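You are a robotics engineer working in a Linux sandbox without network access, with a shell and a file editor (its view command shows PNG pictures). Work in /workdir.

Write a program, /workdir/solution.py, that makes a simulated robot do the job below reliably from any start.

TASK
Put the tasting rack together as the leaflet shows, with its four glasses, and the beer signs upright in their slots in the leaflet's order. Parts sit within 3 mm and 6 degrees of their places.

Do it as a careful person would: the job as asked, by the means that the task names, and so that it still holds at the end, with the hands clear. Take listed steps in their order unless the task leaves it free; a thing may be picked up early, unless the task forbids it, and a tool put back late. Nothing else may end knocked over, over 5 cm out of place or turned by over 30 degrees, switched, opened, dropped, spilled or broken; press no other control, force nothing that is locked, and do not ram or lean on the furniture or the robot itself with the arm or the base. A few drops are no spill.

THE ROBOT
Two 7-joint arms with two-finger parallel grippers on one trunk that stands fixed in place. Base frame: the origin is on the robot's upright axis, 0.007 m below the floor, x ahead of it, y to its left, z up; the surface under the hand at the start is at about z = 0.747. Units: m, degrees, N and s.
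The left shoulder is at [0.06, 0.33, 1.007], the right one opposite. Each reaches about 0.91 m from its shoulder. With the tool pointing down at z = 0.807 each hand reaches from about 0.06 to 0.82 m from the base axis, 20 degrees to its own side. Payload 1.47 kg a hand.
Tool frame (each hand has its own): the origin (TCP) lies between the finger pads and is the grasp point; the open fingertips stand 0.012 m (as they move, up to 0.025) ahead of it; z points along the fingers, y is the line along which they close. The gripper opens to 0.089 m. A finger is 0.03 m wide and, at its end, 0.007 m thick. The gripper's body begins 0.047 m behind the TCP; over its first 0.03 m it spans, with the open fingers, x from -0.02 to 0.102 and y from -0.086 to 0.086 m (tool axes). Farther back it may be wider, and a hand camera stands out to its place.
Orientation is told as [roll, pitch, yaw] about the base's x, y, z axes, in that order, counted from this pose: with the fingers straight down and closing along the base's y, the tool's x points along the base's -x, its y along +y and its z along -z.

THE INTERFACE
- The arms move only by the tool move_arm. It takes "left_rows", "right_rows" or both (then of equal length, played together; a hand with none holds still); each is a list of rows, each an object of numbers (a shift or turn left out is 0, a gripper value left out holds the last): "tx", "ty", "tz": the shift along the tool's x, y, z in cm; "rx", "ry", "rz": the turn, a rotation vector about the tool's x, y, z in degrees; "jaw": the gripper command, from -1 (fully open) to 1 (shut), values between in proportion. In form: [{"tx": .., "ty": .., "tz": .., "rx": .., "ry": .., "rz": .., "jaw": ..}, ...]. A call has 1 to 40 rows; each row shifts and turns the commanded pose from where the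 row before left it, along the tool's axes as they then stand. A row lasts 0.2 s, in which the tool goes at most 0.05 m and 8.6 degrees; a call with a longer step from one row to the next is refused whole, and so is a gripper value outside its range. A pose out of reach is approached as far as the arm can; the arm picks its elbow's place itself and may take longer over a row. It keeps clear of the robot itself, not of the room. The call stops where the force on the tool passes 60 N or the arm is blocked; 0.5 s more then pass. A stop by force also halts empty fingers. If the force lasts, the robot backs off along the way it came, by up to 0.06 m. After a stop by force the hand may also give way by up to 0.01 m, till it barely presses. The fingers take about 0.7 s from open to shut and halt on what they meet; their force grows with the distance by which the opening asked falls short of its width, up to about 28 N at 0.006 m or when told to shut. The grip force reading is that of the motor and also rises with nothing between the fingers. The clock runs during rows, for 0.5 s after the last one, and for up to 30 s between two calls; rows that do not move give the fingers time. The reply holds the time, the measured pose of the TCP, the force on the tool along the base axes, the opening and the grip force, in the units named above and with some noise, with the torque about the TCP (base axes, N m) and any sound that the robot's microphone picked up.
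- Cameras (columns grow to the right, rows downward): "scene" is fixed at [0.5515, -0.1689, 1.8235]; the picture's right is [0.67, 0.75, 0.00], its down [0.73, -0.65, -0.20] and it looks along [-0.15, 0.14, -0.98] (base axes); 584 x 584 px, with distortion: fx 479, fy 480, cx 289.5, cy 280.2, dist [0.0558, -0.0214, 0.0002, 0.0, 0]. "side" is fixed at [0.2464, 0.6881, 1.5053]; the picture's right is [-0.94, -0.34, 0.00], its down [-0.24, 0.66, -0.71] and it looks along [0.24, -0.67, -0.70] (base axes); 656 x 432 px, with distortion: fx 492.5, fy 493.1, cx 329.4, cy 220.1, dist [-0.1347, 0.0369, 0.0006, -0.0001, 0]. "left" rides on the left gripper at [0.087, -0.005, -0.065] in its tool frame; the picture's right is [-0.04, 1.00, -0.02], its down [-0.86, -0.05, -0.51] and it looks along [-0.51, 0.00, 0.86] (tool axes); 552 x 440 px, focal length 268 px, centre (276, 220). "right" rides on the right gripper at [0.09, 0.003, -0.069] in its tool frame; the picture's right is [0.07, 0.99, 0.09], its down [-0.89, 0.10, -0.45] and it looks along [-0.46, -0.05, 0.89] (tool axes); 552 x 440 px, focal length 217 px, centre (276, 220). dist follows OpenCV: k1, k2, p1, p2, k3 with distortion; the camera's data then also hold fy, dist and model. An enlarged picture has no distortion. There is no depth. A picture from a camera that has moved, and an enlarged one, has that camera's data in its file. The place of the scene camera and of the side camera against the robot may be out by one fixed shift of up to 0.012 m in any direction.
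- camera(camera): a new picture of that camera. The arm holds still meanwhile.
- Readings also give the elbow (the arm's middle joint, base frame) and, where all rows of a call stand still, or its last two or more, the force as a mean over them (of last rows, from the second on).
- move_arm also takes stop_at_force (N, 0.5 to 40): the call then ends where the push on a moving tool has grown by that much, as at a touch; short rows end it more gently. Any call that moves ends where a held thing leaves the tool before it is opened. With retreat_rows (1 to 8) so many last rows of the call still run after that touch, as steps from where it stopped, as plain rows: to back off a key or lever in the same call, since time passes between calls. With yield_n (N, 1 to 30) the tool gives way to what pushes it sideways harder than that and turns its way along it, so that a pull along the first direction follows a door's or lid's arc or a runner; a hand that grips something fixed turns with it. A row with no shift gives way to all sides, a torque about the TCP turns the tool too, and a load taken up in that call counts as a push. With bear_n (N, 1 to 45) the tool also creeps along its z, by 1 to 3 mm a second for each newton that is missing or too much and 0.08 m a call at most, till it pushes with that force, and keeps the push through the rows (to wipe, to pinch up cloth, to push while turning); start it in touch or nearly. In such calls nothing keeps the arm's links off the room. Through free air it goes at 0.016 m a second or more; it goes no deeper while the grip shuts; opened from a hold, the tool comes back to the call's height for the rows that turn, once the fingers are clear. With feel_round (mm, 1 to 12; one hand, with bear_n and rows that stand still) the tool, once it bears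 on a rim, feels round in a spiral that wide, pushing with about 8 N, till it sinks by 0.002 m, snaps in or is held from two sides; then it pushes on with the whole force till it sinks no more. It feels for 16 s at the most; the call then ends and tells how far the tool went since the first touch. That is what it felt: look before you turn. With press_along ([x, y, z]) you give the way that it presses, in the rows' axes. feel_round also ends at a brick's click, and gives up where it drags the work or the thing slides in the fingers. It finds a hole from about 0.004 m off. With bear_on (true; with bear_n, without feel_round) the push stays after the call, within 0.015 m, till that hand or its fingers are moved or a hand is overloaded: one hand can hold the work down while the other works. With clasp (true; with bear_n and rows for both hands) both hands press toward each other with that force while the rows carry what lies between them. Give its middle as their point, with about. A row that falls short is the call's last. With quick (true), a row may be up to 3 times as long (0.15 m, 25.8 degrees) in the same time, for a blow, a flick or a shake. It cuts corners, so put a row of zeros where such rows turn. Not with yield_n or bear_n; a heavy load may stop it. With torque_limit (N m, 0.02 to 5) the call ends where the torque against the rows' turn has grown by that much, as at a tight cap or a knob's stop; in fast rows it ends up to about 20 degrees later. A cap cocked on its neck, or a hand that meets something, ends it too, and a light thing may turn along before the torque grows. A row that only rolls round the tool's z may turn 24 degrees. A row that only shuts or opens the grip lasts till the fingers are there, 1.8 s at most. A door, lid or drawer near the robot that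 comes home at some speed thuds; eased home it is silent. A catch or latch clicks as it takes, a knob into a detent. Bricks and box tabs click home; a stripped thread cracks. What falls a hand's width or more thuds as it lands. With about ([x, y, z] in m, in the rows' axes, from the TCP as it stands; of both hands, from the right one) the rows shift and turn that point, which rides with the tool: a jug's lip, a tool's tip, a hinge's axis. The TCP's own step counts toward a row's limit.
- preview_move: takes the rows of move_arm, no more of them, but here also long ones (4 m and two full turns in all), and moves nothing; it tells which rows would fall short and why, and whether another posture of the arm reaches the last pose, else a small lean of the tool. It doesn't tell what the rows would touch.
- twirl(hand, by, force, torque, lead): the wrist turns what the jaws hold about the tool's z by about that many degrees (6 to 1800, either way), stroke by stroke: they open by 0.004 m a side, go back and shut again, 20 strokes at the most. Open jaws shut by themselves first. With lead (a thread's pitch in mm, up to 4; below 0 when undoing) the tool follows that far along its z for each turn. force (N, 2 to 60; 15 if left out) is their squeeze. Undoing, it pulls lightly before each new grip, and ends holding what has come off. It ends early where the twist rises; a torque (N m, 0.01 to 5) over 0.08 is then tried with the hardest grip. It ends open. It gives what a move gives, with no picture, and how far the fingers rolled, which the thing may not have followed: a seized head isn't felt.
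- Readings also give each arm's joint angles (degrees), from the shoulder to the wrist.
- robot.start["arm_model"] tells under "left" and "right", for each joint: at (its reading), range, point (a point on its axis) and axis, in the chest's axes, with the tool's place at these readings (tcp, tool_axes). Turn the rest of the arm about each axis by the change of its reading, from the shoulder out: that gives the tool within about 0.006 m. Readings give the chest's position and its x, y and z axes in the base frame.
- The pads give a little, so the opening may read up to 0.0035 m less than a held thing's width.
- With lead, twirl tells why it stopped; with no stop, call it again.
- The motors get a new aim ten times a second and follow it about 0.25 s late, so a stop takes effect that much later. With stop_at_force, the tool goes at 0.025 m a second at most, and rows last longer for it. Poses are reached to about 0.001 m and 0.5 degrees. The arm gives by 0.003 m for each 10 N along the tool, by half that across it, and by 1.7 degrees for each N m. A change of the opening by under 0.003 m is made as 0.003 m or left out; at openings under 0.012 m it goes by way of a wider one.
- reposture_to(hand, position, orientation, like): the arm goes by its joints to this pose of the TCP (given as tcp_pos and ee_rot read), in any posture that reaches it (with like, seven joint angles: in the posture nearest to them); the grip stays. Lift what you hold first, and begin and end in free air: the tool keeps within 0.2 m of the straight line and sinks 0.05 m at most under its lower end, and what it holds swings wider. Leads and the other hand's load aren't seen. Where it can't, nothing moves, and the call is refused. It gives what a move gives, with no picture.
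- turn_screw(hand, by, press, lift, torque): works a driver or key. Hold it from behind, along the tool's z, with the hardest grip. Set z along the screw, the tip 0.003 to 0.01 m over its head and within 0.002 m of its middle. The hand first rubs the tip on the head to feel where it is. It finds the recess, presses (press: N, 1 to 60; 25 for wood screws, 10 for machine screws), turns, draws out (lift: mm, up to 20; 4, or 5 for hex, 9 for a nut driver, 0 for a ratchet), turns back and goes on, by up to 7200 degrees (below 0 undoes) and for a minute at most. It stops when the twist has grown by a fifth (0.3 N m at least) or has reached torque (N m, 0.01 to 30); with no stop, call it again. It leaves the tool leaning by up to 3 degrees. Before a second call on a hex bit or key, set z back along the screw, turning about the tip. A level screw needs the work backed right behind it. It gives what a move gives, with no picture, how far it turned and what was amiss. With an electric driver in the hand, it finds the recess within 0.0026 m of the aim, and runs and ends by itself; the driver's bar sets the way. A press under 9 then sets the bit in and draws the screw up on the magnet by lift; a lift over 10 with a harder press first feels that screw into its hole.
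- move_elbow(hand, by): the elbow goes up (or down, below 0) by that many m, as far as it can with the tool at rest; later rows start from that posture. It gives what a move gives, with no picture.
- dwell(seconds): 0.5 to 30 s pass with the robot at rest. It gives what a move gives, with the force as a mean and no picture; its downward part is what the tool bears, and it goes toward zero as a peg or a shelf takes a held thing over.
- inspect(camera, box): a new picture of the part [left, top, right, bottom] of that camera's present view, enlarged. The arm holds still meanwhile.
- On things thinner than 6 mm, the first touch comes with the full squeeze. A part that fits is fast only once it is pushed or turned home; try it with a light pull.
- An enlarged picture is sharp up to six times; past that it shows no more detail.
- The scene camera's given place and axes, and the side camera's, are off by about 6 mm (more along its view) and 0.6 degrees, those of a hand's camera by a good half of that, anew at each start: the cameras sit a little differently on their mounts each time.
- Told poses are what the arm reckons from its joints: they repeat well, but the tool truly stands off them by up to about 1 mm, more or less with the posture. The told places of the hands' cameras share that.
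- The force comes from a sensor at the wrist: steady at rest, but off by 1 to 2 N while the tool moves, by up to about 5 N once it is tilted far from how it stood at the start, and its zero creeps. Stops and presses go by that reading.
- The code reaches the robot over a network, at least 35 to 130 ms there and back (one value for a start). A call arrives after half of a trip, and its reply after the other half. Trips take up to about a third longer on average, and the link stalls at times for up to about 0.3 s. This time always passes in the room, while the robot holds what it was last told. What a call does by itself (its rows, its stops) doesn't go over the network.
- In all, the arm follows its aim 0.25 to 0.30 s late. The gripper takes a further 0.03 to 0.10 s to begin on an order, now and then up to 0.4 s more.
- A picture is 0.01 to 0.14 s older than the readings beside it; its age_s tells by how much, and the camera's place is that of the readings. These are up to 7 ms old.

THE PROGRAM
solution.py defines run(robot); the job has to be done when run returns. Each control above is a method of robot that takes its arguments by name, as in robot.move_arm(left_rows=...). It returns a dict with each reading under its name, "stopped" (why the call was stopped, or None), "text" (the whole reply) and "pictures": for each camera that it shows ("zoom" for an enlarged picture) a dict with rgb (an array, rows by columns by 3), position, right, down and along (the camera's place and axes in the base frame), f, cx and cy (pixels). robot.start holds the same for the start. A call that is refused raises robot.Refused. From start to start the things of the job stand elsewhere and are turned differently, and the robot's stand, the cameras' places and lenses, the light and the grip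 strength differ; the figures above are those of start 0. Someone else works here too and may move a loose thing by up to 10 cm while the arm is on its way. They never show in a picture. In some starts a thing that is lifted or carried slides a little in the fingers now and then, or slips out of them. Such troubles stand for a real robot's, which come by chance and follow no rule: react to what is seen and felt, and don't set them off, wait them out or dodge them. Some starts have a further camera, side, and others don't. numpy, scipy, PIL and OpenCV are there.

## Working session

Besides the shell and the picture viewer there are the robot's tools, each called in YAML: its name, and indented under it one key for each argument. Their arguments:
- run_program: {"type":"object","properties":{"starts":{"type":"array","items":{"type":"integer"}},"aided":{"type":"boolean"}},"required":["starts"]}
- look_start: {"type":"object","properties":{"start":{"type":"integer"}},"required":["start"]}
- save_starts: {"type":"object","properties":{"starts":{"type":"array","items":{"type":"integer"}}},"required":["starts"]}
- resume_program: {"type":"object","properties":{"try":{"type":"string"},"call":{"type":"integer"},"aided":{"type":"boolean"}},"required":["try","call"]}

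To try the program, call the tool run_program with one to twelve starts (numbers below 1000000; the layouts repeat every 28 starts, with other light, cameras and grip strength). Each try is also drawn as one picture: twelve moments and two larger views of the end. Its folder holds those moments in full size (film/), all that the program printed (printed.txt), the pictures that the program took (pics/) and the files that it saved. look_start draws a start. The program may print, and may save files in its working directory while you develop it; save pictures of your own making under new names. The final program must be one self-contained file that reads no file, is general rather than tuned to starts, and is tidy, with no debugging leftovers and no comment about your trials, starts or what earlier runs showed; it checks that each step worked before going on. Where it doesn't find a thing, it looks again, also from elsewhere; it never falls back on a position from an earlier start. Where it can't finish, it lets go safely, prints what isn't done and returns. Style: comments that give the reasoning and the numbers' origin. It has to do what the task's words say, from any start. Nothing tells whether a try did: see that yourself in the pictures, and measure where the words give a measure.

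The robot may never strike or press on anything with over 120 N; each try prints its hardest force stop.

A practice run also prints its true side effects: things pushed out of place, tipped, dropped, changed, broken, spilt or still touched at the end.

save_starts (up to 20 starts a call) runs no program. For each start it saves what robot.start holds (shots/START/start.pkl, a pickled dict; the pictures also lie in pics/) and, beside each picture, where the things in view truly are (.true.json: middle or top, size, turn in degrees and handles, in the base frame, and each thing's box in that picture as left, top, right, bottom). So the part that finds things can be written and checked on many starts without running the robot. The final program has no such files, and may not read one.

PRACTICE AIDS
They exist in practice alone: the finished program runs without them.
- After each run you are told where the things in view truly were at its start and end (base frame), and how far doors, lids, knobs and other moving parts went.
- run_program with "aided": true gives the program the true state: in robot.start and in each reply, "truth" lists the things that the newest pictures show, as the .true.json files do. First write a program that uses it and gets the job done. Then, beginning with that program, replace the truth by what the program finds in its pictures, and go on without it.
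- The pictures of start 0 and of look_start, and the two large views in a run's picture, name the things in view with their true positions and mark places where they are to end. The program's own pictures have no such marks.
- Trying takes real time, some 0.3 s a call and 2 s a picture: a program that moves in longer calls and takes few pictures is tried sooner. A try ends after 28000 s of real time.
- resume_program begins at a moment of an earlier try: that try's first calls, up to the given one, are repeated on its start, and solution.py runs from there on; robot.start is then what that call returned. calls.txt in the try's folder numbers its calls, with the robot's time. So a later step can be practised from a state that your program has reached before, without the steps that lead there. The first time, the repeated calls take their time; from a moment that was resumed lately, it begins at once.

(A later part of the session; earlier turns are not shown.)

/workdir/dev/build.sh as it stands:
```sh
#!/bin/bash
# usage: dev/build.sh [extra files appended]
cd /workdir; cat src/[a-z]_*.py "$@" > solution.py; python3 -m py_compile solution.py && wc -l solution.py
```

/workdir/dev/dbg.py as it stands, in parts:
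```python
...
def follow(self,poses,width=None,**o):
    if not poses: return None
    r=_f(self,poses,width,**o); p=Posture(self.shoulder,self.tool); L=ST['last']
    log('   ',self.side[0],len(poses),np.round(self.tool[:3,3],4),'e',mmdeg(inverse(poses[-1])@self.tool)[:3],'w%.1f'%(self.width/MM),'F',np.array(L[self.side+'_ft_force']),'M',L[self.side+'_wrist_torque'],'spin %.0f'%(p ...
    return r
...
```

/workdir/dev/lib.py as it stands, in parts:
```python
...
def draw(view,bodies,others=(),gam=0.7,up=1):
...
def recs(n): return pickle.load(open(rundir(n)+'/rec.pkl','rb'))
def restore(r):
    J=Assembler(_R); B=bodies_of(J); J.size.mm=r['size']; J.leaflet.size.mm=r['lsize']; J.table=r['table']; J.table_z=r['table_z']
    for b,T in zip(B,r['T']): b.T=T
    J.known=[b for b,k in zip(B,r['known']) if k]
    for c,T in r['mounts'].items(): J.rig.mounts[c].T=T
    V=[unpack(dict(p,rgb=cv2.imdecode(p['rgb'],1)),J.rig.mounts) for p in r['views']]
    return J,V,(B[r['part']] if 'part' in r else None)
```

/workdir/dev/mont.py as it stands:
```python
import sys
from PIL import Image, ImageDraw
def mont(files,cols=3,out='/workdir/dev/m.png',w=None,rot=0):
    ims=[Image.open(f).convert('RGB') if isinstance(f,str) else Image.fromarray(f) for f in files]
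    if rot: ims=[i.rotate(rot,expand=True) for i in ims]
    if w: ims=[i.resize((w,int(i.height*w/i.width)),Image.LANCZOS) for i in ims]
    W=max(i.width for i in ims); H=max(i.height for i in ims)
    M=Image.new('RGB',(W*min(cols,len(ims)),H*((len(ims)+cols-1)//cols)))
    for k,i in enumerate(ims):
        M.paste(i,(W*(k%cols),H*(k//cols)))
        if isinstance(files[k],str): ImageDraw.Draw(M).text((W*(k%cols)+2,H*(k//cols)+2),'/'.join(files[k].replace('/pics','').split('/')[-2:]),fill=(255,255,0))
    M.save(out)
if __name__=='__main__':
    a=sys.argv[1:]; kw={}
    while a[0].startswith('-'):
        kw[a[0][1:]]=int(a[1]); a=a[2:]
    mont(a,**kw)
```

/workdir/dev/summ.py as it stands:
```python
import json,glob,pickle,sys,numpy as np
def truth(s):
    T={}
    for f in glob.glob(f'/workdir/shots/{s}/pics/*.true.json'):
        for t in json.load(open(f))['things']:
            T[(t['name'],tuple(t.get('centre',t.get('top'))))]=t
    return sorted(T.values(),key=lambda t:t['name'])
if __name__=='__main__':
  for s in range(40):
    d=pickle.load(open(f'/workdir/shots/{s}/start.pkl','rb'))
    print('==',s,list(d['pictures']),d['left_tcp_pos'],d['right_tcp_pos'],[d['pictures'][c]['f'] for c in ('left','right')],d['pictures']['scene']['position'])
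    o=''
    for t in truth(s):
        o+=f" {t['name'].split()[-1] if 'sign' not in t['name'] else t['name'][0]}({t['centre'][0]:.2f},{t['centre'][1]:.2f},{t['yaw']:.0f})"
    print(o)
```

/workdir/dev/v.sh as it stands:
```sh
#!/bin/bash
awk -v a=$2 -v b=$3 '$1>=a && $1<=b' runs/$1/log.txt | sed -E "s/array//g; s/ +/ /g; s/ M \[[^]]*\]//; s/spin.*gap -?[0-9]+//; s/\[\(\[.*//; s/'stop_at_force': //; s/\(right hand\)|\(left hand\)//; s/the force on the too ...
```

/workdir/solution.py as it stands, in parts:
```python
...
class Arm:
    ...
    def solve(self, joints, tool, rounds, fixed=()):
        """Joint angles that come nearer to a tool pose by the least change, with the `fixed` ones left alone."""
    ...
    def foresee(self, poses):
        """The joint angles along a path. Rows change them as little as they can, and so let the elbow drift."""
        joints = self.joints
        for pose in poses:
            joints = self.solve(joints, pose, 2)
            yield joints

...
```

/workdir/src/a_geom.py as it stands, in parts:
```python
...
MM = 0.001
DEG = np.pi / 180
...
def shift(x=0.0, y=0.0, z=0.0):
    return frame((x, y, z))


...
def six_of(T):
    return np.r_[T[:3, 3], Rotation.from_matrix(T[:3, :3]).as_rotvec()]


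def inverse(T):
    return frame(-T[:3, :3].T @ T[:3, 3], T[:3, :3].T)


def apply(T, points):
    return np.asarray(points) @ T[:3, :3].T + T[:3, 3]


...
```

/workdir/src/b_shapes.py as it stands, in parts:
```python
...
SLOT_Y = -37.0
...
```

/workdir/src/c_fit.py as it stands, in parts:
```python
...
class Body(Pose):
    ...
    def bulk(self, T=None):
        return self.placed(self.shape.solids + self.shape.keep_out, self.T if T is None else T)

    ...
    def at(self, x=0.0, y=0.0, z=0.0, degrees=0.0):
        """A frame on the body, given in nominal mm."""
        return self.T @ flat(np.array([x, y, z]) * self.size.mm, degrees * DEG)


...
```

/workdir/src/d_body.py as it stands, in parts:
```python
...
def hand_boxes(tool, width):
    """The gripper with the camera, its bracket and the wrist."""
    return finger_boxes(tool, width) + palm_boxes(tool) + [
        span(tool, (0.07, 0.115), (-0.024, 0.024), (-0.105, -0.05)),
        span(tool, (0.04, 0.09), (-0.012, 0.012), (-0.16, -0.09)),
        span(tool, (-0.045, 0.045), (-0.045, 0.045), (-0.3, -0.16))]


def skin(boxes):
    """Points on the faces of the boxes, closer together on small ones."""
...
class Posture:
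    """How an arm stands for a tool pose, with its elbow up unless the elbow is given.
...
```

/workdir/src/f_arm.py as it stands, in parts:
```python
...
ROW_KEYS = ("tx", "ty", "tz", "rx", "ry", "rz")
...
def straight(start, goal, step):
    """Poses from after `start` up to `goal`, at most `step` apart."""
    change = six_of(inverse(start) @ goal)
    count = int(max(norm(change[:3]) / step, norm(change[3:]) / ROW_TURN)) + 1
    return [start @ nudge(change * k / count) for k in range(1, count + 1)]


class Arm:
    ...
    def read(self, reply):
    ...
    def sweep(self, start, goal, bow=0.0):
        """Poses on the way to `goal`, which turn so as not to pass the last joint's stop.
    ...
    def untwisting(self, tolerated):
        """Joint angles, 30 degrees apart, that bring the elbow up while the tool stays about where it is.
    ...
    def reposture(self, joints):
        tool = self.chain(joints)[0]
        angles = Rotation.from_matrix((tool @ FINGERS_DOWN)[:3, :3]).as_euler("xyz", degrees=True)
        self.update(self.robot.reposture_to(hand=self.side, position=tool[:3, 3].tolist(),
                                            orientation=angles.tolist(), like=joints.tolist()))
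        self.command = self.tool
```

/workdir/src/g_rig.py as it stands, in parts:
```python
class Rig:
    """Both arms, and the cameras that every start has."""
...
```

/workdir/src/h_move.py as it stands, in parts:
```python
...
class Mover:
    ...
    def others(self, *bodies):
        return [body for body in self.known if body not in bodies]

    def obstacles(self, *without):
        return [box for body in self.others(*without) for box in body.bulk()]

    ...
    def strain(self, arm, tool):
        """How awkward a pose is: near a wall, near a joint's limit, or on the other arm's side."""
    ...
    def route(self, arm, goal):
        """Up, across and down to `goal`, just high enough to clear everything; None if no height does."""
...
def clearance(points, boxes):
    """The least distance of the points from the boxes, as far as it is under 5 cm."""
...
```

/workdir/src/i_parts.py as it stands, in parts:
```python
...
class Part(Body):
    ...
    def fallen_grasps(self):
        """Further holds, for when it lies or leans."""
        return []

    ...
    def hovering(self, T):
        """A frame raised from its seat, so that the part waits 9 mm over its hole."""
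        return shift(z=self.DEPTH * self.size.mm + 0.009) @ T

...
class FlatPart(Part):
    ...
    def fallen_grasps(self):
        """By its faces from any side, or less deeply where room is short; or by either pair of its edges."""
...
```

```bash
cd /workdir && dev/v.sh 040_start288 537 557 175; dev/v.sh 040_start288 579 589 175; echo; dev/v.sh 040_start287 1072 1084 220;  echo; dev/v.sh 040_start287 803 818 150; dev/v.sh 040_start287 998 1004 150
```

```text
 537 1084 measure#169 sign [ 0. -0. -0.6 -0. 0.2 -0.1] [('l:0.98/108')] [0.4 0.4 0.1]
 537 1084 SITS sign [-0.1 -0.8 -0.5 -0. 0.4 0.1] False
 537 1084 LIES#170 [-75. 208. -17.] [0. 1. 0.]
 537 1084 PLAN sign 7.15 left w46 (270, -45, 0) [ 0. 23. 28.] from [0.607 0.109 0.737] to [0.36 0.102 0.753] paddle 
 538 1093 r 8 [ 0.5 -0.251 1.016] e [ 0.5 0.2 -0.5] w88.9 F [-0.3 -0.6 -0.2]  
 539 1099 l 25 [0.586 0.089 0.805] e [-0.2 -0.9 0. ] w88.9 F [-0.4 -1.1 0.6]  
 540 1099 measure#171 sign [ 0.4 -0.5 1.2 0.1 0.1 0. ] [('l:1.00/60')] [-0.2 -0.8 -0.5]
 541 1101 l 4 [0.586 0.088 0.805] e [ 0.3 -0.3 -0.1] w56.1 F [-0.6 -1.2 0.7]  
 542 1105 l 18 [0.586 0.087 0.761] e [ 5.3 0.5 -5.9] w56.1 F [-0.4 -1.2 0.9]  {3} stopped in row 17 : changed by as much as was asked; the commanded pose now lies on the row's
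 543 1106 l 1 [0.587 0.088 0.762] e [ 0.2 -0.3 1.4] w56.1 F [-0.6 -1.2 0.5]  
 544 1107 l 3 [0.586 0.087 0.763] e [ 0.2 -0.6 -0.6] w46.0 F [-0.2 -1.3 0.6]  
 545 1109 l 4 [0.586 0.088 0.781] e [ 0.1 -1.1 0. ] w46.0 F [-0.5 -1.2 0.3]  {20} 
 546 1118 l 40 [0.334 0.099 0.812] e [-1.3 -0.6 -1.6] w46.0 F [-0.9 0.5 6.5]  
 548 1118 MISHAP the paddle is not where it was
 549 1128 l 40 [0.586 0.089 0.787] e [-0.7 -0.6 1.2] w46.0 F [-0.4 -1.3 0.7]  
 550 1131 l 11 [0.586 0.089 0.763] e [ 5.6 -0.3 -5.5] w46.0 F [-0.7 -1.1 1. ]  {3} stopped in row 10 : changed by as much as was asked; the commanded pose now lies on the row'
 551 1132 l 3 [0.586 0.089 0.763] e [-0. 0.1 -0. ] w56.1 F [-0.4 -0.9 0.4]  
 552 1134 l 6 [0.586 0.09 0.817] e [-0.5 -0.2 0.7] w56.1 F [-0.3 -1.1 0.5]  
 553 1136 l 3 [0.586 0.09 0.818] e [0.1 0. 0.4] w88.9 F [-0.1 -1.2 0.4]  
 554 1137 repost l [ 38.075 31.907 0. 106.495 -59.835 54.495 125.767] [ 38.1 32. 0.1 106.4 -60. 54.6 125.7] [0.587 0.09 0.818]
 555 1142 l 16 [0.406 0.118 1.036] e [ 0.2 -0. -0.3] w88.9 F [ 0.3 -0.6 -0.7]  
 557 1142 find_holder#173 True 2 ('paddle', ([0.385, 0.034, 0.753]), 'lean 0', [('l:0.93/65'), ('s:1.00/37')], ([-8. , 3.2, 1.2]))
 579 1210 measure#178 sign [-0.5 -0.9 -0. -0.3 -0. -0.1] [('l:0.75/78'), ('r:0.63/93')] [0.5 0.8 1.5]
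 579 1210 SITS sign [-0.5 -1.3 0.2 -0.3 -0.2 -0.2] False
 579 1210 PLAN sign 2.32 left w5 (180, 0, 0) [ 0. 0. 46.] from [0.522 0.031 0.744] to [0.331 0.124 0.753] paddle 
 580 1215 r 8 [ 0.506 -0.18 1.006] e [ 0.7 -0.3 -0.5] w88.9 F [-0.1 -0.4 -0.1]  
 581 1220 l 23 [0.522 0.031 0.836] e [ 1. 0.2 -0.4] w88.9 F [ 0.1 -0.5 -0.4]  
 582 1220 measure#179 sign [ 0. -0.9 -0.2 0.4 0.1 0.1] [('l:0.97/43')] [ 0.5 -0.1 1.3]
 583 1222 l 4 [0.521 0.03 0.836] e [-0.5 -0.1 -1. ] w20.9 F [ 0. -0.6 -0.7]  
 584 1225 l 12 [0.522 0.03 0.791] e [ 0.3 -0.1 -0.4] w20.9 F [ 0.2 -0.7 -0.8]  {6} 
 585 1226 l 3 [0.522 0.03 0.791] e [ 0.2 0.1 -0.1] w4.8 F [ 0.2 -0.7 -0.6]  
 586 1228 l 4 [0.522 0.03 0.809] e [ 0. -0.1 0. ] w4.8 F [ 0.3 -0.7 -0.8]  {20} 
 587 1233 l 21 [0.33 0.123 0.828] e [ 0.3 0.4 -0.2] w4.8 F [-0.1 -0.4 -0.7]  
 589 1233 MISHAP the paddle is not where it was

1072 2141 block#333 [ 0.1 0.7 -0. ] [('r:0.86/101'), ('l:0.94/131')] 
1072 2141 measure#334 sign [-0.2 -0.2 -0.6 -0.1 0.1 -0.1] [('r:0.76/53'), ('l:1.00/48')] [ 0.8 -0.7 1.6]
1072 2141 SITS sign [0. 0.1 0.7 0.1 0.1 0.2] True
1072 2141 PLAN rail 3.29 right w56 (0, 0, 0) [63. 0. 12.] from [ 0.67 -0.269 0.765] to [0.525 0.183 0.804] paddle 
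1073 2145 l 10 [0.624 0.356 0.927] e [-0.5 -0.4 -0.8] w89.0 F [ 0.1 -0.1 -0.1]  
1074 2146 r 1 [ 0.631 -0.209 0.845] e [-0. -0.1 0.4] w89.0 F [-1.9 0. 0.3]  
1075 2147 r 1 [ 0.631 -0.212 0.845] e [-0.5 -0.4 -0.2] w89.0 F [-1.7 0.1 0. ]  
1076 2148 r 1 [ 0.63 -0.215 0.844] e [-0.3 -0.2 0.2] w89.0 F [-1.8 -0.7 0.2]  
1077 2148 r 1 [ 0.629 -0.219 0.843] e [-0. 0. -0.1] w89.0 F [-1.8 0.1 0.3]  
1078 2149 r 1 [ 0.629 -0.223 0.842] e [-0.1 -0.2 0.5] w89.0 F [-2. -0.3 0.5]  
1079 2150 r 1 [ 0.628 -0.227 0.841] e [ 0.3 -0.5 0.2] w89.0 F [-1.7 -0.2 0.3]  
1080 2151 r 1 [ 0.626 -0.222 0.843] e [-8.4 3.1 -0.2] w89.0 F [-1.5 -0.2 0.2]  it ended elsewhere 
1080 2151 MISHAP the right arm stopped: it ended elsewhere
1081 2154 l 8 [0.601 0.35 1.016] e [-0.3 0.8 0.6] w89.0 F [0.2 0.2 0. ]  
1082 2156 r 1 [ 0.623 -0.217 0.849] e [-5.2 4.4 4.1] w89.0 F [-1.7 -0.1 0.4]  stopped in row 1 : the arm was blocked (forearm on something outside); the commanded pose is now the measured one 
1082 2156 MISHAP the right arm stopped: stopped in row 1 : the arm was blocked (forearm on something outside); the commanded pose is now the measured one
1083 2159 l 4 [0.601 0.35 1.016] e [-0.1 0.5 0.1] w89.0 F [ 0.1 0.2 -0.1]  
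1084 2160 r 1 [ 0.625 -0.22 0.856] e [-0.7 0.5 -0.1] w89.0 F [-1.6 -0.4 0.6]  

 803 1492 lettering#255 -2.1623479383580007
 803 1492 lettering#256 -0.5531841386632745
 803 1492 lettering#257 -0.0
 803 1492 lettering#258 -0.0
 803 1492 LIES#259 [-93. -33. 2.] [ 0. 1. -0.]
 803 1492 STROKE left axis [ 0. 0. -1.] y [ 1. -0. 0.] way [-25. -43. 0.]
 804 1498 r 6 [ 0.491 -0.045 0.936] e [ 0.2 -0. 0.1] w89.0 F [-0.4 0.4 0.7]  
 805 1504 l 24 [0.489 0.255 0.857] e [-1. 0.1 -0.7] w0.0 F [ 0.1 0. -0.1]  
 806 1506 l 15 [0.49 0.255 0.829] e [ -0.2 0.1 -42.5] w0.0 F [ 0.2 0.1 -0.1]  {5} stopped in row 8 : changed by as much as was asked; the commanded po
 807 1508 l 8 [0.49 0.255 0.899] e [-0.7 0.2 0.1] w0.0 F [ 0.1 0. -0.3]  
 808 1510 l 3 [0.49 0.255 0.899] e [-0.1 0. -0.1] w89.0 F [ 0.1 0. -0.4]  
 811 1510 guess#260 0.83 [0.479 0.256 0.755] [-0. 1. 0.] lrs [ 0.4 -0.1 -0. ]
 811 1510 FOUND sign [0.479 0.256 0.755] [-0. 1. 0.] [ 0.4 -0.1 -0. ]
 811 1510 LIES#261 [-92. -33. 2.] [-0. 1. 0.]
 811 1510 STROKE left axis [ 0. 0. -1.] y [ 1. -0. 0.] way [-25. -43. 0.]
 812 1516 l 6 [0.49 0.255 0.856] e [ 0. -0.4 0.8] w0.0 F [ 0.2 -0.1 -0.2]  
 813 1518 l 14 [0.49 0.256 0.829] e [ 0. -0.5 -42.4] w0.0 F [-0.1 0.1 0.6]  {5} stopped in row 8 : changed by as much as was asked; the commanded pose
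 814 1520 l 8 [0.49 0.256 0.899] e [-0.2 0.2 0.2] w0.0 F [ 0.2 -0.1 -0.2]  
 815 1522 l 3 [0.49 0.255 0.899] e [ 0. 0.2 -0.2] w89.0 F [ 0.3 -0.2 -0.1]  
 818 1522 guess#262 0.86 [0.48 0.256 0.755] [0. 1. 0.] lrs [ 0. -0.1 -0.2]
 818 1522 FOUND sign [0.48 0.256 0.755] [0. 1. 0.] [ 0. -0.1 -0.2]
 818 1522 LIES#263 [-92. -32. 1.] [0. 1. 0.]
 818 1522 STROKE left axis [ 0. 0. -1.] y [ 1. -0. 0.] way [-25. -43. 0.]
 998 1907 guess#318 0.78 [0.454 0.237 0.755] [-0. 1. -0.] lr [ 0.3 -0.2 0.2]
 998 1907 FOUND sign [0.454 0.237 0.755] [-0. 1. -0.] [ 0.3 -0.2 0.2]
 998 1907 LIES#319 [-76. -62. 2.] [-0. 1. -0.]
 998 1907 STROKE left axis [ 0. 0. -1.] y [0. 1. 0.] way [-30. -17. 0.]
 999 1942 l 19 [0.466 0.236 0.858] e [ 0.3 0.2 -0.8] w0.0 F [ 0.2 0.1 -0.1]  
1000 1946 l 15 [0.465 0.236 0.787] e [-0.2 0. -0.1] w0.0 F [ 0.2 0.1 -0.1]  {5} 
1001 1947 l 5 [0.466 0.236 0.784] e [ 0.1 0.3 -8.8] w0.0 F [0.1 0.1 0.3]  {3} stopped in row 3 : changed by as much as was asked; the commanded pose n
1002 1950 l 14 [0.444 0.262 0.784] e [-1.2 -0.2 -2.3] w0.0 F [ 1.5 -1.7 4.1]  {15} 
1003 1952 l 7 [0.443 0.263 0.851] e [ 0.4 -0.6 0.8] w0.0 F [ 0.1 0.1 -0.2]  
1004 1954 l 3 [0.443 0.263 0.851] e [ 0.2 -0.3 0.6] w89.0 F [ 0.1 0.1 -0.2]  
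1004 1954 STROKE dig out
1004 1954 PLAN rail 3.62 right w56 (180, 0, 0) [-63. 0. 12.] from [0.553 0.177 0.804] to [ 0.667 -0.27 0.765] None 
```

```bash
cd /workdir && grep -n "^ *54[56]\b" -A1 runs/040_start288/calls.txt | cut -c1-400; dev/v.sh 040_start288 677 686 175; grep "^ 54[56] " runs/040_start288/log.txt | cut -c1-250; cat > dev/t31.py <<'EOF'
exec(open('/workdir/dev/lib.py').read())
R=recs(sys.argv[1]); ims=[]
for n in sys.argv[2:]:
  for r in R:
    if r['n']==int(n) and r['tag']=='holder':
        J,V,p=restore(r); ims+=[draw(v,[p,J.rail],J.others(p,J.rail)) for v in V]
mont(ims,3,w=500)
EOF
python3 dev/t31.py 40_288 548 589 609
```

```text
545:545 1108.8 s move_arm
546:546 1117.7 s move_arm
547-547 1118.2 s inspect
 677 1428 find_holder#197 True 2 ('paddle', ([0.386, 0.032, 0.753]), 'lean 0', [('l:0.96/66'), ('s:0.00/0')], ([-7.3, 2. , 1.2]))
 677 1428 PLAN rail 1.95 right w58 (0, 0, 0) [ 0. 0. 14.] from [0.406 0.037 0.805] to [ 0.57 -0.376 0.747] None 
 678 1433 repost l [ 55.752 -17.031 -0. 122.9 0.197 74.198 -109.282] [ 54.9 -17. 0.7 123. 0.4 74.1 -109.4] [0.279 0.007 1.036]
 679 1442 l 37 [0.401 0.35 1.136] e [-0.1 1.1 -0.9] w88.9 F [ 0.5 -0.5 -0.7]  
 680 1445 r 14 [0.406 0.037 0.865] e [-0.3 -0.2 -0.4] w88.9 F [ 0.2 -0.6 -0.2]  
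 682 1445 paddle#198 [-2.5 -1. -0.1] [('r:0.91/50'), ('l:0.85/80')] 
 682 1445 measure#199 rail [ 0.2 -3. 6.2 0.4 2.4 1.1] [('r:0.92/165'), ('l:0.98/87')] [-0.8 -0.4 0.4]
 683 1448 r 5 [0.407 0.041 0.87 ] e [-0.5 0.1 0.6] w67.5 F [ 0.2 -0.4 -0.1]  
 684 1451 r 12 [0.407 0.041 0.826] e [-0.4 0. -0.5] w67.5 F [ 0.2 -0.5 0.1]  {6} 
 685 1453 r 3 [0.407 0.041 0.826] e [-0.2 0.1 -0.5] w58.1 F [-0.2 -0.2 0.3]  
 686 1455 r 5 [0.407 0.041 0.847] e [-0. 0.1 -0.8] w58.1 F [ 0.1 -0.3 -1.1]  {20} 
 545  1109     l 4 [0.586 0.088 0.781] e [ 0.1 -1.1  0. ] w46.0 F [-0.5 -1.2  0.3] M [0.12, -0.03, 0.0] spin 308 elb -49 edge 316 j3 -26 j6 42 gap 131 {'stop_at_force': 20}  
 546  1118     l 40 [0.334 0.099 0.812] e [-1.3 -0.6 -1.6] w46.0 F [-0.9  0.5  6.5] M [0.03, -0.05, 0.07] spin 139 elb 3 edge 168 j3 -14 j6 39 gap 243   
```

View /workdir/dev/m.png

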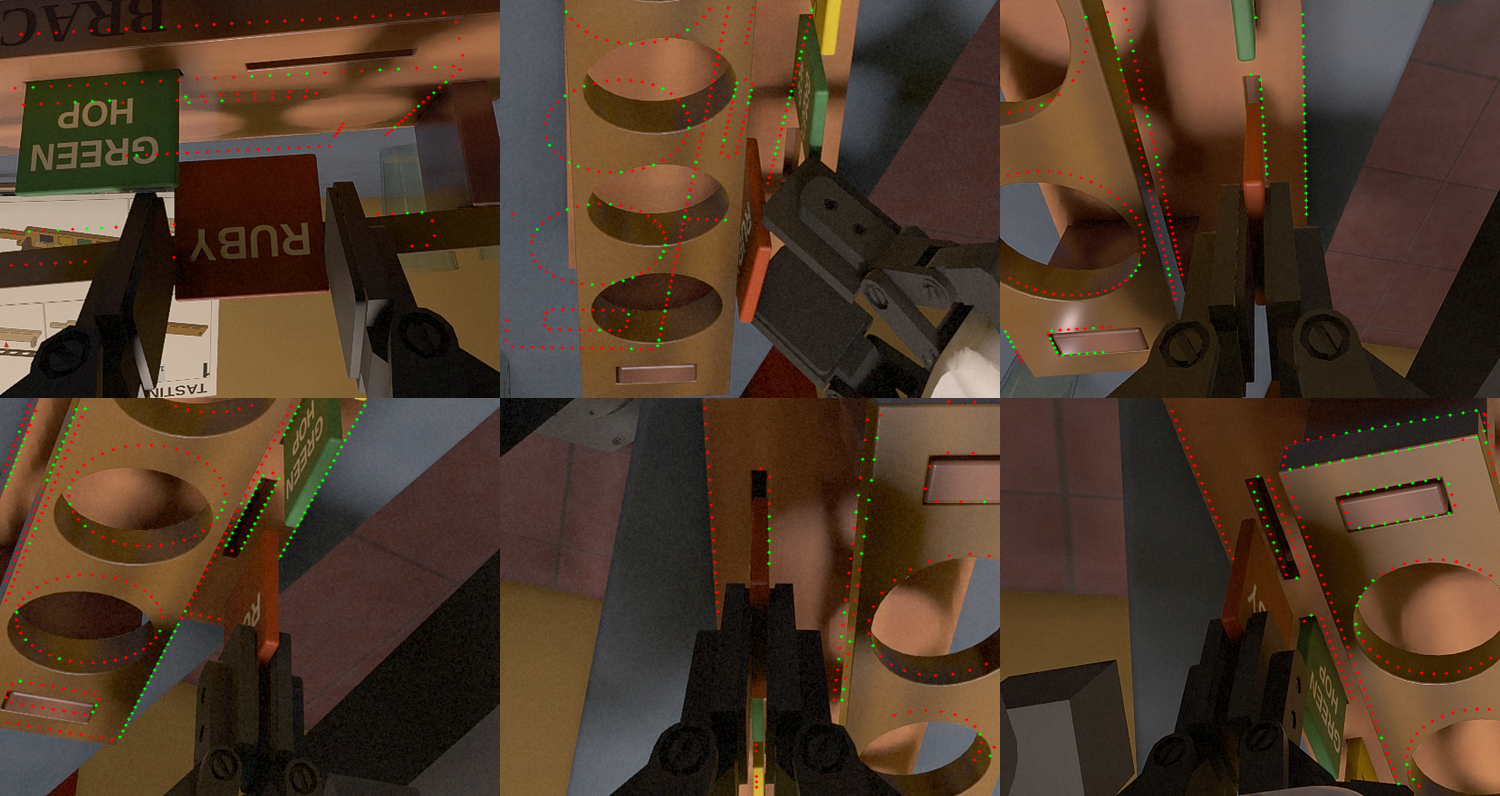

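```bash
cd /workdir && dev/v.sh 040_start288 491 499 150; ls runs/040_start288 runs/040_start288/film; cat > dev/t32.py <<'EOF'
exec(open('/workdir/dev/lib.py').read())
R=recs('40_288'); J,V,p=restore(R[171]); print([b.name for b in J.known])
arm=J.rig.arms['left']
g=[g for g in p.fallen_grasps() if g.kind==(270,-45,0)][0]
arm.command=arm.tool=shift(z=0.018)@p.T@g.T; arm.load=p; arm.in_hand=inverse(g.T); arm.width=0.046
print(arm.tool)
for d in (0,180):
    seat=J.paddle.at(-102,SLOT_Y,0,d)
    goal=shift(z=0.01)@p.hovering(seat)@g.T
    print(goal[:3,3])
    if goal[0,3]<0.35:
        path=J.route(arm,goal); bulk=skin(hand_boxes(np.eye(4),arm.width)+p.bulk(arm.in_hand))
        for T in path:
            P=Posture(arm.shoulder,T); print(T[:3,3].round(3),T[:3,2].round(2),'%.3f'%clearance(apply(T,bulk),J.obstacles(p)),'spin %.0f bend %.0f reach %.2f'%(P.spin/DEG,P.bend/DEG,P.reach))
EOF
python3 dev/t32.py
```

```text
 491 965 measure#155 sign [-0.2 -0.1 -0.2 -0.2 -0.4 -0.1] [('l:1.00/78'), ('r:0.22/66')] [1. 0.5 0.1]
 491 965 SITS sign [ 0.1 -0.8 -0.5 -0.2 -0.3 0.2] False
 491 965 LIES#156 [-64. 152. -17.] [0. 1. 0.]
 491 965 PLAN sign 7.18 right w46 (270, -45, 0) [ 0. 23. 28.] from [0.546 0.096 0.737] to [0.36 0.102 0.753] paddle 
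 492 973 repost l [ 26.923 25.003 0. 110.321 -0.38 44.592 -62.688] [ 25.9 25. 1.1 110.2 -0.6 44.7 -62.6] [0.545 0.085 0.815]
 493 980 l 29 [0.412 0.295 0.926] e [-0.2 0.5 -0.6] w88.9 F [-0.1 -0.5 -0.5]  
 494 984 r 17 [0.57 0.03 0.895] e [-0.2 0.1 -0. ] w88.9 F [-0.1 -1.1 -0.3]  
 495 985 repost r [ 10.886 25.71 19.466 104.371 34.89 39.502 -51.565] [ 10.3 25.7 20.1 104.5 34.5 39.3 -51.6] [0.57 0.03 0.895]
 496 986 repost r [ 27.672 24.684 -0. 103.337 45.292 43.909 -57.489] [ 27.3 24.7 0.3 103.3 45.3 44. -57.7] [0.57 0.03 0.895]
 497 989 r 10 [0.546 0.068 0.806] e [ 0.1 -0.1 -0.1] w88.9 F [-0.2 -0.8 -0.1]  
 499 989 MISHAP the sign is not where it should be
runs/040_start288:
calls.txt
film
film.png
log.txt
pics
printed.txt
rec.pkl
solution.py

runs/040_start288/film:
00_0s.png
01_46s.png
02_108s.png
03_221s.png
04_345s.png
05_558s.png
06_767s.png
07_943s.png
08_1142s.png
09_1429s.png
10_1775s.png
11_2021s.png
['leaflet', 'paddle', 'block', 'rest', 'rail', 'upright', 'upright', 'sign', 'sign', 'sign', 'sign', 'glass', 'glass', 'glass', 'glass']
[[ 0.495   0.7126  0.4972  0.5868]
 [ 0.5052 -0.7016  0.5026  0.0887]
 [ 0.7069  0.0024 -0.7073  0.7785]
 [ 0.      0.      0.      1.    ]]
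[0.3833 0.1048 0.8096]
[0.3367 0.1    0.8096]
[0.587 0.089 0.792] [ 0.5   0.5  -0.71] 0.040 spin 307 bend 53 reach 0.49
[0.587 0.089 0.819] [ 0.5   0.5  -0.71] 0.050 spin 304 bend 54 reach 0.48
[0.587 0.089 0.859] [ 0.5   0.5  -0.71] 0.050 spin 300 bend 57 reach 0.48
[0.587 0.089 0.885] [ 0.5   0.5  -0.71] 0.050 spin 297 bend 59 reach 0.49
[0.587 0.089 0.899] [ 0.5   0.5  -0.71] 0.050 spin 296 bend 60 reach 0.49
[0.584 0.089 0.899] [ 0.5   0.5  -0.71] 0.050 spin 294 bend 59 reach 0.48
[0.578 0.089 0.899] [ 0.51  0.49 -0.71] 0.050 spin 289 bend 58 reach 0.48
[0.568 0.09  0.899] [ 0.51  0.47 -0.72] 0.050 spin 283 bend 57 reach 0.47
[0.559 0.09  0.899] [ 0.52  0.46 -0.72] 0.050 spin 276 bend 56 reach 0.46
[0.55  0.09  0.899] [ 0.53  0.44 -0.72] 0.050 spin 270 bend 55 reach 0.45
[0.541 0.091 0.899] [ 0.54  0.43 -0.73] 0.050 spin 263 bend 53 reach 0.44
[0.532 0.091 0.899] [ 0.55  0.41 -0.73] 0.050 spin 257 bend 52 reach 0.43
[0.523 0.092 0.899] [ 0.56  0.4  -0.73] 0.050 spin 250 bend 51 reach 0.42
[0.514 0.092 0.899] [ 0.56  0.38 -0.73] 0.050 spin 243 bend 50 reach 0.41
[0.505 0.092 0.899] [ 0.57  0.37 -0.74] 0.050 spin 237 bend 49 reach 0.40
[0.496 0.093 0.899] [ 0.58  0.35 -0.74] 0.050 spin 230 bend 48 reach 0.39
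[0.487 0.093 0.899] [ 0.59  0.33 -0.74] 0.050 spin 224 bend 48 reach 0.38
[0.478 0.094 0.899] [ 0.59  0.32 -0.74] 0.050 spin 217 bend 47 reach 0.37
[0.469 0.094 0.899] [ 0.6   0.3  -0.74] 0.050 spin 210 bend 46 reach 0.36
[0.46  0.094 0.899] [ 0.61  0.29 -0.74] 0.050 spin 204 bend 45 reach 0.35
[0.451 0.095 0.899] [ 0.62  0.27 -0.74] 0.048 spin 197 bend 45 reach 0.34
[0.442 0.095 0.899] [ 0.62  0.26 -0.74] 0.045 spin 191 bend 44 reach 0.33
[0.433 0.096 0.899] [ 0.63  0.24 -0.74] 0.044 spin 184 bend 43 reach 0.32
[0.424 0.096 0.899] [ 0.64  0.22 -0.74] 0.044 spin 178 bend 43 reach 0.31
[0.415 0.096 0.899] [ 0.65  0.21 -0.73] 0.044 spin 171 bend 42 reach 0.30
[0.406 0.097 0.899] [ 0.65  0.19 -0.73] 0.045 spin 165 bend 42 reach 0.29
[0.397 0.097 0.899] [ 0.66  0.18 -0.73] 0.046 spin 158 bend 42 reach 0.28
[0.389 0.098 0.899] [ 0.67  0.16 -0.73] 0.047 spin 152 bend 42 reach 0.28
[0.38  0.098 0.899] [ 0.67  0.15 -0.73] 0.048 spin 145 bend 41 reach 0.27
[0.371 0.098 0.899] [ 0.68  0.13 -0.72] 0.049 spin 139 bend 41 reach 0.26
[0.363 0.099 0.899] [ 0.69  0.12 -0.72] 0.050 spin 132 bend 41 reach 0.25
[0.354 0.099 0.899] [ 0.69  0.1  -0.72] 0.050 spin 126 bend 41 reach 0.24
[0.345 0.1   0.899] [ 0.7   0.09 -0.71] 0.050 spin 119 bend 42 reach 0.24
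[0.34  0.1   0.899] [ 0.7   0.08 -0.71] 0.050 spin 115 bend 42 reach 0.23
[0.337 0.1   0.899] [ 0.7   0.07 -0.71] 0.050 spin 113 bend 42 reach 0.23
[0.337 0.1   0.889] [ 0.7   0.07 -0.71] 0.050 spin 115 bend 41 reach 0.23
[0.337 0.1   0.869] [ 0.7   0.07 -0.71] 0.036 spin 121 bend 40 reach 0.23
[0.337 0.1   0.839] [ 0.7   0.07 -0.71] 0.025 spin 130 bend 38 reach 0.23
[0.337 0.1   0.82 ] [ 0.7   0.07 -0.71] 0.019 spin 136 bend 38 reach 0.24
[0.337 0.1   0.81 ] [ 0.7   0.07 -0.71] 0.015 spin 139 bend 38 reach 0.24
```

```bash
cd /workdir && cat >> dev/t32.py <<'EOF'
print(np.array(arm.model['range']))
q=np.array([38.,32,0,106,-60,54,126]); q[2]=-26
arm.joints=arm.solve(q,arm.tool,60,[2]); print(arm.joints)
for q in arm.foresee(path): print(q.round(0))
EOF
python3 dev/t32.py | tail -50; cat > dev/probe.py <<'EOF'
def run(robot):
    print(robot.start['text'][:900])
EOF
cp dev/probe.py solution.py
```

```text
[0.337 0.1   0.82 ] [ 0.7   0.07 -0.71] 0.019 spin 136 bend 38 reach 0.24
[0.337 0.1   0.81 ] [ 0.7   0.07 -0.71] 0.015 spin 139 bend 38 reach 0.24
[[-175.  175.]
 [-116.  118.]
 [-175.  175.]
 [  -3.  181.]
 [-175.  175.]
 [ -95.  178.]
 [-175.  175.]]
[ 59.9294  39.662  -26.     107.0299 -45.7921  41.8196 121.7747]
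[ 60.  38. -26. 107. -46.  43. 121.]
[ 60.  34. -26. 108. -45.  45. 118.]
[ 61.  30. -26. 108. -45.  49. 115.]
[ 61.  27. -26. 107. -44.  52. 113.]
[ 62.  25. -26. 107. -44.  53. 112.]
[ 62.  25. -26. 108. -44.  53. 110.]
[ 62.  23. -26. 110. -45.  52. 106.]
[ 62.  21. -25. 112. -47.  51. 100.]
[ 62.  19. -24. 115. -48.  51.  94.]
[ 61.  17. -24. 117. -50.  50.  88.]
[ 62.  15. -23. 119. -51.  49.  82.]
[ 62.  13. -22. 122. -53.  49.  76.]
[ 62.  11. -22. 124. -54.  48.  70.]
[ 62.  10. -21. 126. -55.  48.  64.]
[ 62.   8. -21. 128. -57.  47.  57.]
[ 62.   6. -20. 130. -58.  47.  51.]
[ 62.   4. -20. 132. -59.  47.  45.]
[ 62.   2. -20. 134. -60.  46.  39.]
[ 63.   1. -19. 136. -62.  46.  33.]
[ 63.  -1. -19. 138. -63.  46.  27.]
[ 63.  -3. -19. 140. -64.  45.  21.]
[ 64.  -5. -18. 142. -65.  45.  14.]
[ 64.  -6. -18. 144. -66.  45.   8.]
[ 65.  -8. -18. 145. -67.  45.   2.]
[ 65. -10. -17. 147. -68.  45.  -4.]
[ 66. -12. -17. 149. -69.  45. -11.]
[ 66. -13. -17. 151. -70.  45. -17.]
[ 67. -15. -17. 152. -70.  45. -23.]
[ 67. -17. -16. 154. -71.  46. -30.]
[ 68. -19. -16. 155. -72.  46. -36.]
[ 69. -20. -16. 157. -72.  46. -42.]
[ 70. -22. -15. 159. -73.  47. -49.]
[ 70. -24. -15. 160. -73.  47. -55.]
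[ 71. -25. -14. 161. -73.  48. -60.]
[ 71. -26. -14. 162. -73.  48. -62.]
[ 71. -24. -14. 162. -75.  47. -59.]
[ 71. -20. -15. 162. -79.  44. -54.]
[ 70. -13. -15. 161. -85.  41. -46.]
[ 70.  -8. -15. 160. -90.  40. -40.]
[ 70.  -5. -15. 160. -92.  39. -37.]
```

```bash
cd /workdir && cat >> dev/t32.py <<'EOF'
open('/workdir/dev/x4.py','w').write('PATH=np.array(%s)\n'%np.round(path,6).tolist()+'''
def run(robot):
    rig=Rig(robot); arm=rig.arms['left']; o=arm.other
    o.follow(o.sweep(o.command,shift(0.1,-0.1)@o.command))
    arm.follow(arm.sweep(arm.command,shift(z=0.1)@PATH[20]))
    for q in arm.untwisting(2): arm.reposture(q)
    arm.follow(straight(arm.command,PATH[20],0.03)); print(arm.joints)
    rows=[]; c=arm.command
    for p in PATH[21:]:
        rows.append(dict(zip(ROW_KEYS,(six_of(inverse(c)@p)*np.repeat([100,1/DEG],3)).tolist()))); c=p
    print(robot.preview_move(left_rows=rows)['text'][:900])
    for p in PATH[21:37]:
        r=arm.follow(straight(arm.command,p,0.04)); print(np.round((arm.tool-p)[:3,3]/MM),arm.joints,round(arm.posture.reach,3),r)
''')
EOF
python3 dev/t32.py >/dev/null; dev/build.sh dev/x4.py
```

```text
2704 solution.py
```

run_program:
  starts: [288]
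  aided: true

```text
start 288: the program ran to its end; ended at 23 s after 21 calls; force stops 0; side effects: none; picture: runs/041_start288/film.png
truly, at the start (base frame, m): tasting paddle middle [0.409, -0.033, 0.743], turned -84.0 degrees; rack upright middle [0.348, -0.466, 0.772], turned 110.0 degrees; rack upright middle [0.442, -0.431, 0.772], turned 110.0 degrees; glass rail middle [0.656, -0.203, 0.749], turned -79.0 degrees; tasting glass middle [0.432, 0.317, 0.781], turned 89.0 degrees; tasting glass middle [0.555, 0.243, 0.781], turned 21.0 degrees; tasting glass middle [0.607, 0.351, 0.781], turned 21.0 degrees; tasting glass middle [0.709, 0.165, 0.781], turned -105.0 degrees; red beer sign middle [0.343, -0.382, 0.764], turned 110.0 degrees; green beer sign middle [0.392, -0.364, 0.764], turned -70.0 degrees; yellow beer sign middle [0.294, -0.4, 0.764], turned -70.0 degrees; black beer sign middle [0.441, -0.347, 0.764], turned 110.0 degrees; slotted block middle [0.38, -0.406, 0.743], turned -70.0 degrees; wooden rest middle [0.619, -0.142, 0.741], turned -100.0 degrees
truly, at the end (base frame, m): tasting paddle middle [0.409, -0.033, 0.743], turned -84.0 degrees; rack upright middle [0.348, -0.466, 0.772], turned 110.0 degrees; rack upright middle [0.442, -0.431, 0.772], turned 110.0 degrees; glass rail middle [0.656, -0.203, 0.749], turned -79.0 degrees; tasting glass middle [0.432, 0.317, 0.781], turned 89.0 degrees; tasting glass middle [0.555, 0.243, 0.781], turned 21.0 degrees; tasting glass middle [0.607, 0.351, 0.781], turned 21.0 degrees; tasting glass middle [0.709, 0.165, 0.781], turned -105.0 degrees; red beer sign middle [0.343, -0.382, 0.764], turned 110.0 degrees; green beer sign middle [0.392, -0.364, 0.764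], turned -70.0 degrees; yellow beer sign middle [0.294, -0.4, 0.764], turned -70.0 degrees; black beer sign middle [0.441, -0.347, 0.764], turned 110.0 degrees; slotted block middle [0.38, -0.406, 0.743], turned -70.0 degrees; wooden rest middle [0.619, -0.142, 0.741], turned -100.0 degrees; rack leaflet middle [0.85, -0.125, 0.871], turned -95.0 degrees
[ 42.1  -2.8   2.3 140.1 -63.   44.4  20.1]
every row is in reach
[ 0.  0. -0.] [ 42.4  -4.4   2.6 141.9 -63.7  43.9  13.8] 0.329 None
[ 0. -0. -0.] [ 42.8  -5.9   3.  143.6 -63.9  43.6   7.2] 0.321 None
[-0.  0.  1.] [ 43.1  -8.    3.1 145.9 -65.   42.5   1.1] 0.31 None
[ 0. -0.  0.] [ 43.7  -9.4   3.4 147.3 -65.1  42.2  -6. ] 0.303 None
[-0. -0. -0.] [ 44.2 -11.2   3.5 149.2 -65.6  41.5 -12.5] 0.293 None
[ 1.  0. -0.] [ 44.7 -12.8   3.6 151.  -66.3  41.  -18.7] 0.284 None
[-1.  0.  0.] [ 45.5 -14.7   3.9 152.8 -66.6  40.6 -24.9] 0.275 None
[ 1.  0. -0.] [ 46.2 -16.2   3.9 154.3 -66.9  40.5 -31.7] 0.267 None
[-1.  0. -0.] [ 47.1 -18.2   4.  156.1 -67.1  40.  -38.8] 0.258 None
[0. 0. 0.] [ 50.2 -19.7   2.1 157.4 -67.8  40.9 -44.9] 0.252 None
[-0. -0.  0.] [ 51.2 -21.6   2.2 159.1 -67.8  40.5 -51.8] 0.243 None
[-0. -0. -1.] [ 52.1 -23.1   2.7 160.7 -68.7  40.7 -57.2] 0.234 None
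[-0. -0.  0.] [ 53.  -24.4   2.6 161.6 -68.1  40.9 -62.7] 0.23 None
[-0. -0.  0.] [ 53.3 -24.9   2.9 162.1 -68.3  41.2 -64.3] 0.228 None
[0. 0. 0.] [ 52.5 -23.3   2.8 162.4 -70.8  39.5 -62. ] 0.226 None
[ 0. -0. -0.] [ 51.2 -19.1   3.6 162.3 -75.9  38.  -55.9] 0.225 None
```

```bash
cd /workdir && awk '$1>=1040 && $1<=1092' runs/040_start287/log.txt | grep " r [0-9]\|repost r" | sed -E 's/ +/ /g; s/ e \[[^]]*\]//; s/ F .* spin/ spin/' | cut -c1-130
```

```text
1050 2111 r 15 [ 0.438 -0.05 0.807] w89.0 spin 43 elb 22 edge 213 j3 22 j6 66 gap 131 
1053 2113 r 4 [ 0.438 -0.05 0.806] w54.1 spin 43 elb 23 edge 213 j3 22 j6 66 gap 131 
1054 2117 r 18 [ 0.437 -0.05 0.762] w54.1 spin 38 elb 26 edge 229 j3 20 j6 65 gap 147 {'stop_at_force': 3} stopped in row 17 (righ
1055 2118 r 1 [ 0.437 -0.05 0.763] w54.1 spin 38 elb 26 edge 227 j3 20 j6 65 gap 146 
1056 2119 r 3 [ 0.437 -0.049 0.764] w44.2 spin 38 elb 27 edge 228 j3 20 j6 65 gap 146 
1057 2120 r 4 [ 0.437 -0.05 0.782] w44.2 spin 40 elb 25 edge 222 j3 21 j6 65 gap 139 {'stop_at_force': 20} 
1058 2126 r 22 [ 0.621 -0.198 0.842] w44.2 spin 95 elb 89 edge 38 j3 28 j6 -17 gap 183 
1059 2127 r 1 [ 0.627 -0.204 0.842] w44.2 spin 100 elb 110 edge 14 j3 35 j6 -16 gap 187 
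1060 2128 r 1 [ 0.631 -0.205 0.841] w44.2 spin 99 elb 117 edge 5 j3 38 j6 -15 gap 187 
1061 2129 r 1 [ 0.631 -0.207 0.835] w44.2 spin 104 elb 117 edge 5 j3 36 j6 -17 gap 191 
1062 2130 r 1 [ 0.631 -0.207 0.824] w44.2 spin 108 elb 116 edge 7 j3 34 j6 -18 gap 196 
1063 2130 r 1 [ 0.631 -0.207 0.819] w44.2 spin 109 elb 120 edge 3 j3 36 j6 -19 gap 199 
1066 2133 r 4 [ 0.63 -0.208 0.808] w44.2 spin 111 elb 129 edge -5 j3 39 j6 -18 gap 205 
1067 2136 r 10 [ 0.631 -0.207 0.791] w44.2 spin 116 elb 133 edge -8 j3 38 j6 -20 gap 214 {'stop_at_force': 5} stopped in row 10 (r
1068 2137 r 3 [ 0.631 -0.207 0.791] w54.1 spin 116 elb 133 edge -8 j3 38 j6 -20 gap 214 
1069 2139 r 6 [ 0.631 -0.208 0.845] w54.1 spin 97 elb 130 edge -9 j3 48 j6 -12 gap 188 
1070 2141 r 3 [ 0.631 -0.208 0.846] w89.0 spin 97 elb 130 edge -9 j3 48 j6 -12 gap 188 
1074 2146 r 1 [ 0.631 -0.209 0.845] w89.0 spin 97 elb 130 edge -8 j3 48 j6 -11 gap 404 
1075 2147 r 1 [ 0.631 -0.212 0.845] w89.0 spin 98 elb 127 edge -6 j3 47 j6 -10 gap 404 
1076 2148 r 1 [ 0.63 -0.215 0.844] w89.0 spin 98 elb 125 edge -5 j3 47 j6 -7 gap 404 
1077 2148 r 1 [ 0.629 -0.219 0.843] w89.0 spin 102 elb 130 edge -11 j3 48 j6 -4 gap 405 
1078 2149 r 1 [ 0.629 -0.223 0.842] w89.0 spin 103 elb 129 edge -11 j3 49 j6 -1 gap 406 
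1079 2150 r 1 [ 0.628 -0.227 0.841] w89.0 spin 105 elb 128 edge -12 j3 49 j6 2 gap 406 
1080 2151 r 1 [ 0.626 -0.222 0.843] w89.0 spin 108 elb 132 edge -15 j3 51 j6 5 gap 406 it ended elsewhere 
1082 2156 r 1 [ 0.623 -0.217 0.849] w89.0 spin 108 elb 127 edge -9 j3 53 j6 7 gap 405 stopped in row 1 (right hand): the arm was b
1084 2160 r 1 [ 0.625 -0.22 0.856] w89.0 spin 104 elb 125 edge -10 j3 55 j6 12 gap 405 
1085 2161 r 1 [ 0.632 -0.228 0.871] w89.0 spin 99 elb 120 edge -9 j3 58 j6 21 gap 404 
1086 2161 r 1 [ 0.641 -0.238 0.892] w89.0 spin 90 elb 110 edge -2 j3 58 j6 35 gap 405 
1087 2163 repost r [-19.994 19.135 28.321 114.275 2.327 32.075 100.186] [-17.9 18.8 26.2 114.1 3.6 32.3 99.4] [ 0.641 -0.237 0.892
1088 2164 repost r [ 6.812 17.075 -0. 113.797 18.048 33.538 89.387] [ 6.9 17.2 -0.2 113.5 18.5 33.8 89. ] [ 0.641 -0.238 0.892]
1089 2166 r 5 [ 0.669 -0.269 0.957] w89.0 spin 84 elb -7 edge 68 j3 -5 j6 72 gap 400 
```

```bash
cd /workdir && cat runs/02[6-9]_*/log.txt runs/030_*/log.txt | grep -o "j6 -\?[0-9]*" | awk '{b=int(($2+100)/5)*5-100; c[b]++} END{for(k in c) if(k+0<45) print k,c[k]}' | sort -n; cat runs/03[4-9]_*/log.txt runs/040_*/log.txt | grep -o "j6 -\?[0-9]*" | awk '{b=int(($2+100)/5)*5-100; c[b]++} END{for(k in c) if(k+0<35) printf "%s:%s ",k,c[k]}'; cat > /tmp/t.py <<'EOF'
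exec(open('/workdir/dev/lib.py').read())
R=recs('40_287'); J,V,p=restore(R[334]); arm=J.rig.arms['right']
for g in [g for g in p.fallen_grasps() if g.kind==(270,-45,0)]:
    T=p.T@g.T
    print(T[:3,3],[round(Posture(arm.shoulder,shift(z=z)@T).bend/DEG) for z in (0,0.06)],J.strain(arm,T))
EOF
python3 /tmp/t.py
```

```text
10 5
15 6
20 10
25 93
30 262
35 686
40 1197
-20:8 -15:4 -10:6 -5:5 0:7 5:5 10:10 15:17 20:40 25:93 30:372 [ 0.6331 -0.2059  0.783 ] [19, 17] 0.8024104295188418
[ 0.633  -0.2059  0.7746] [19, 17] 0.7831122994197897
[ 0.6331 -0.2059  0.7914] [19, 16] 0.8209460627163799
```

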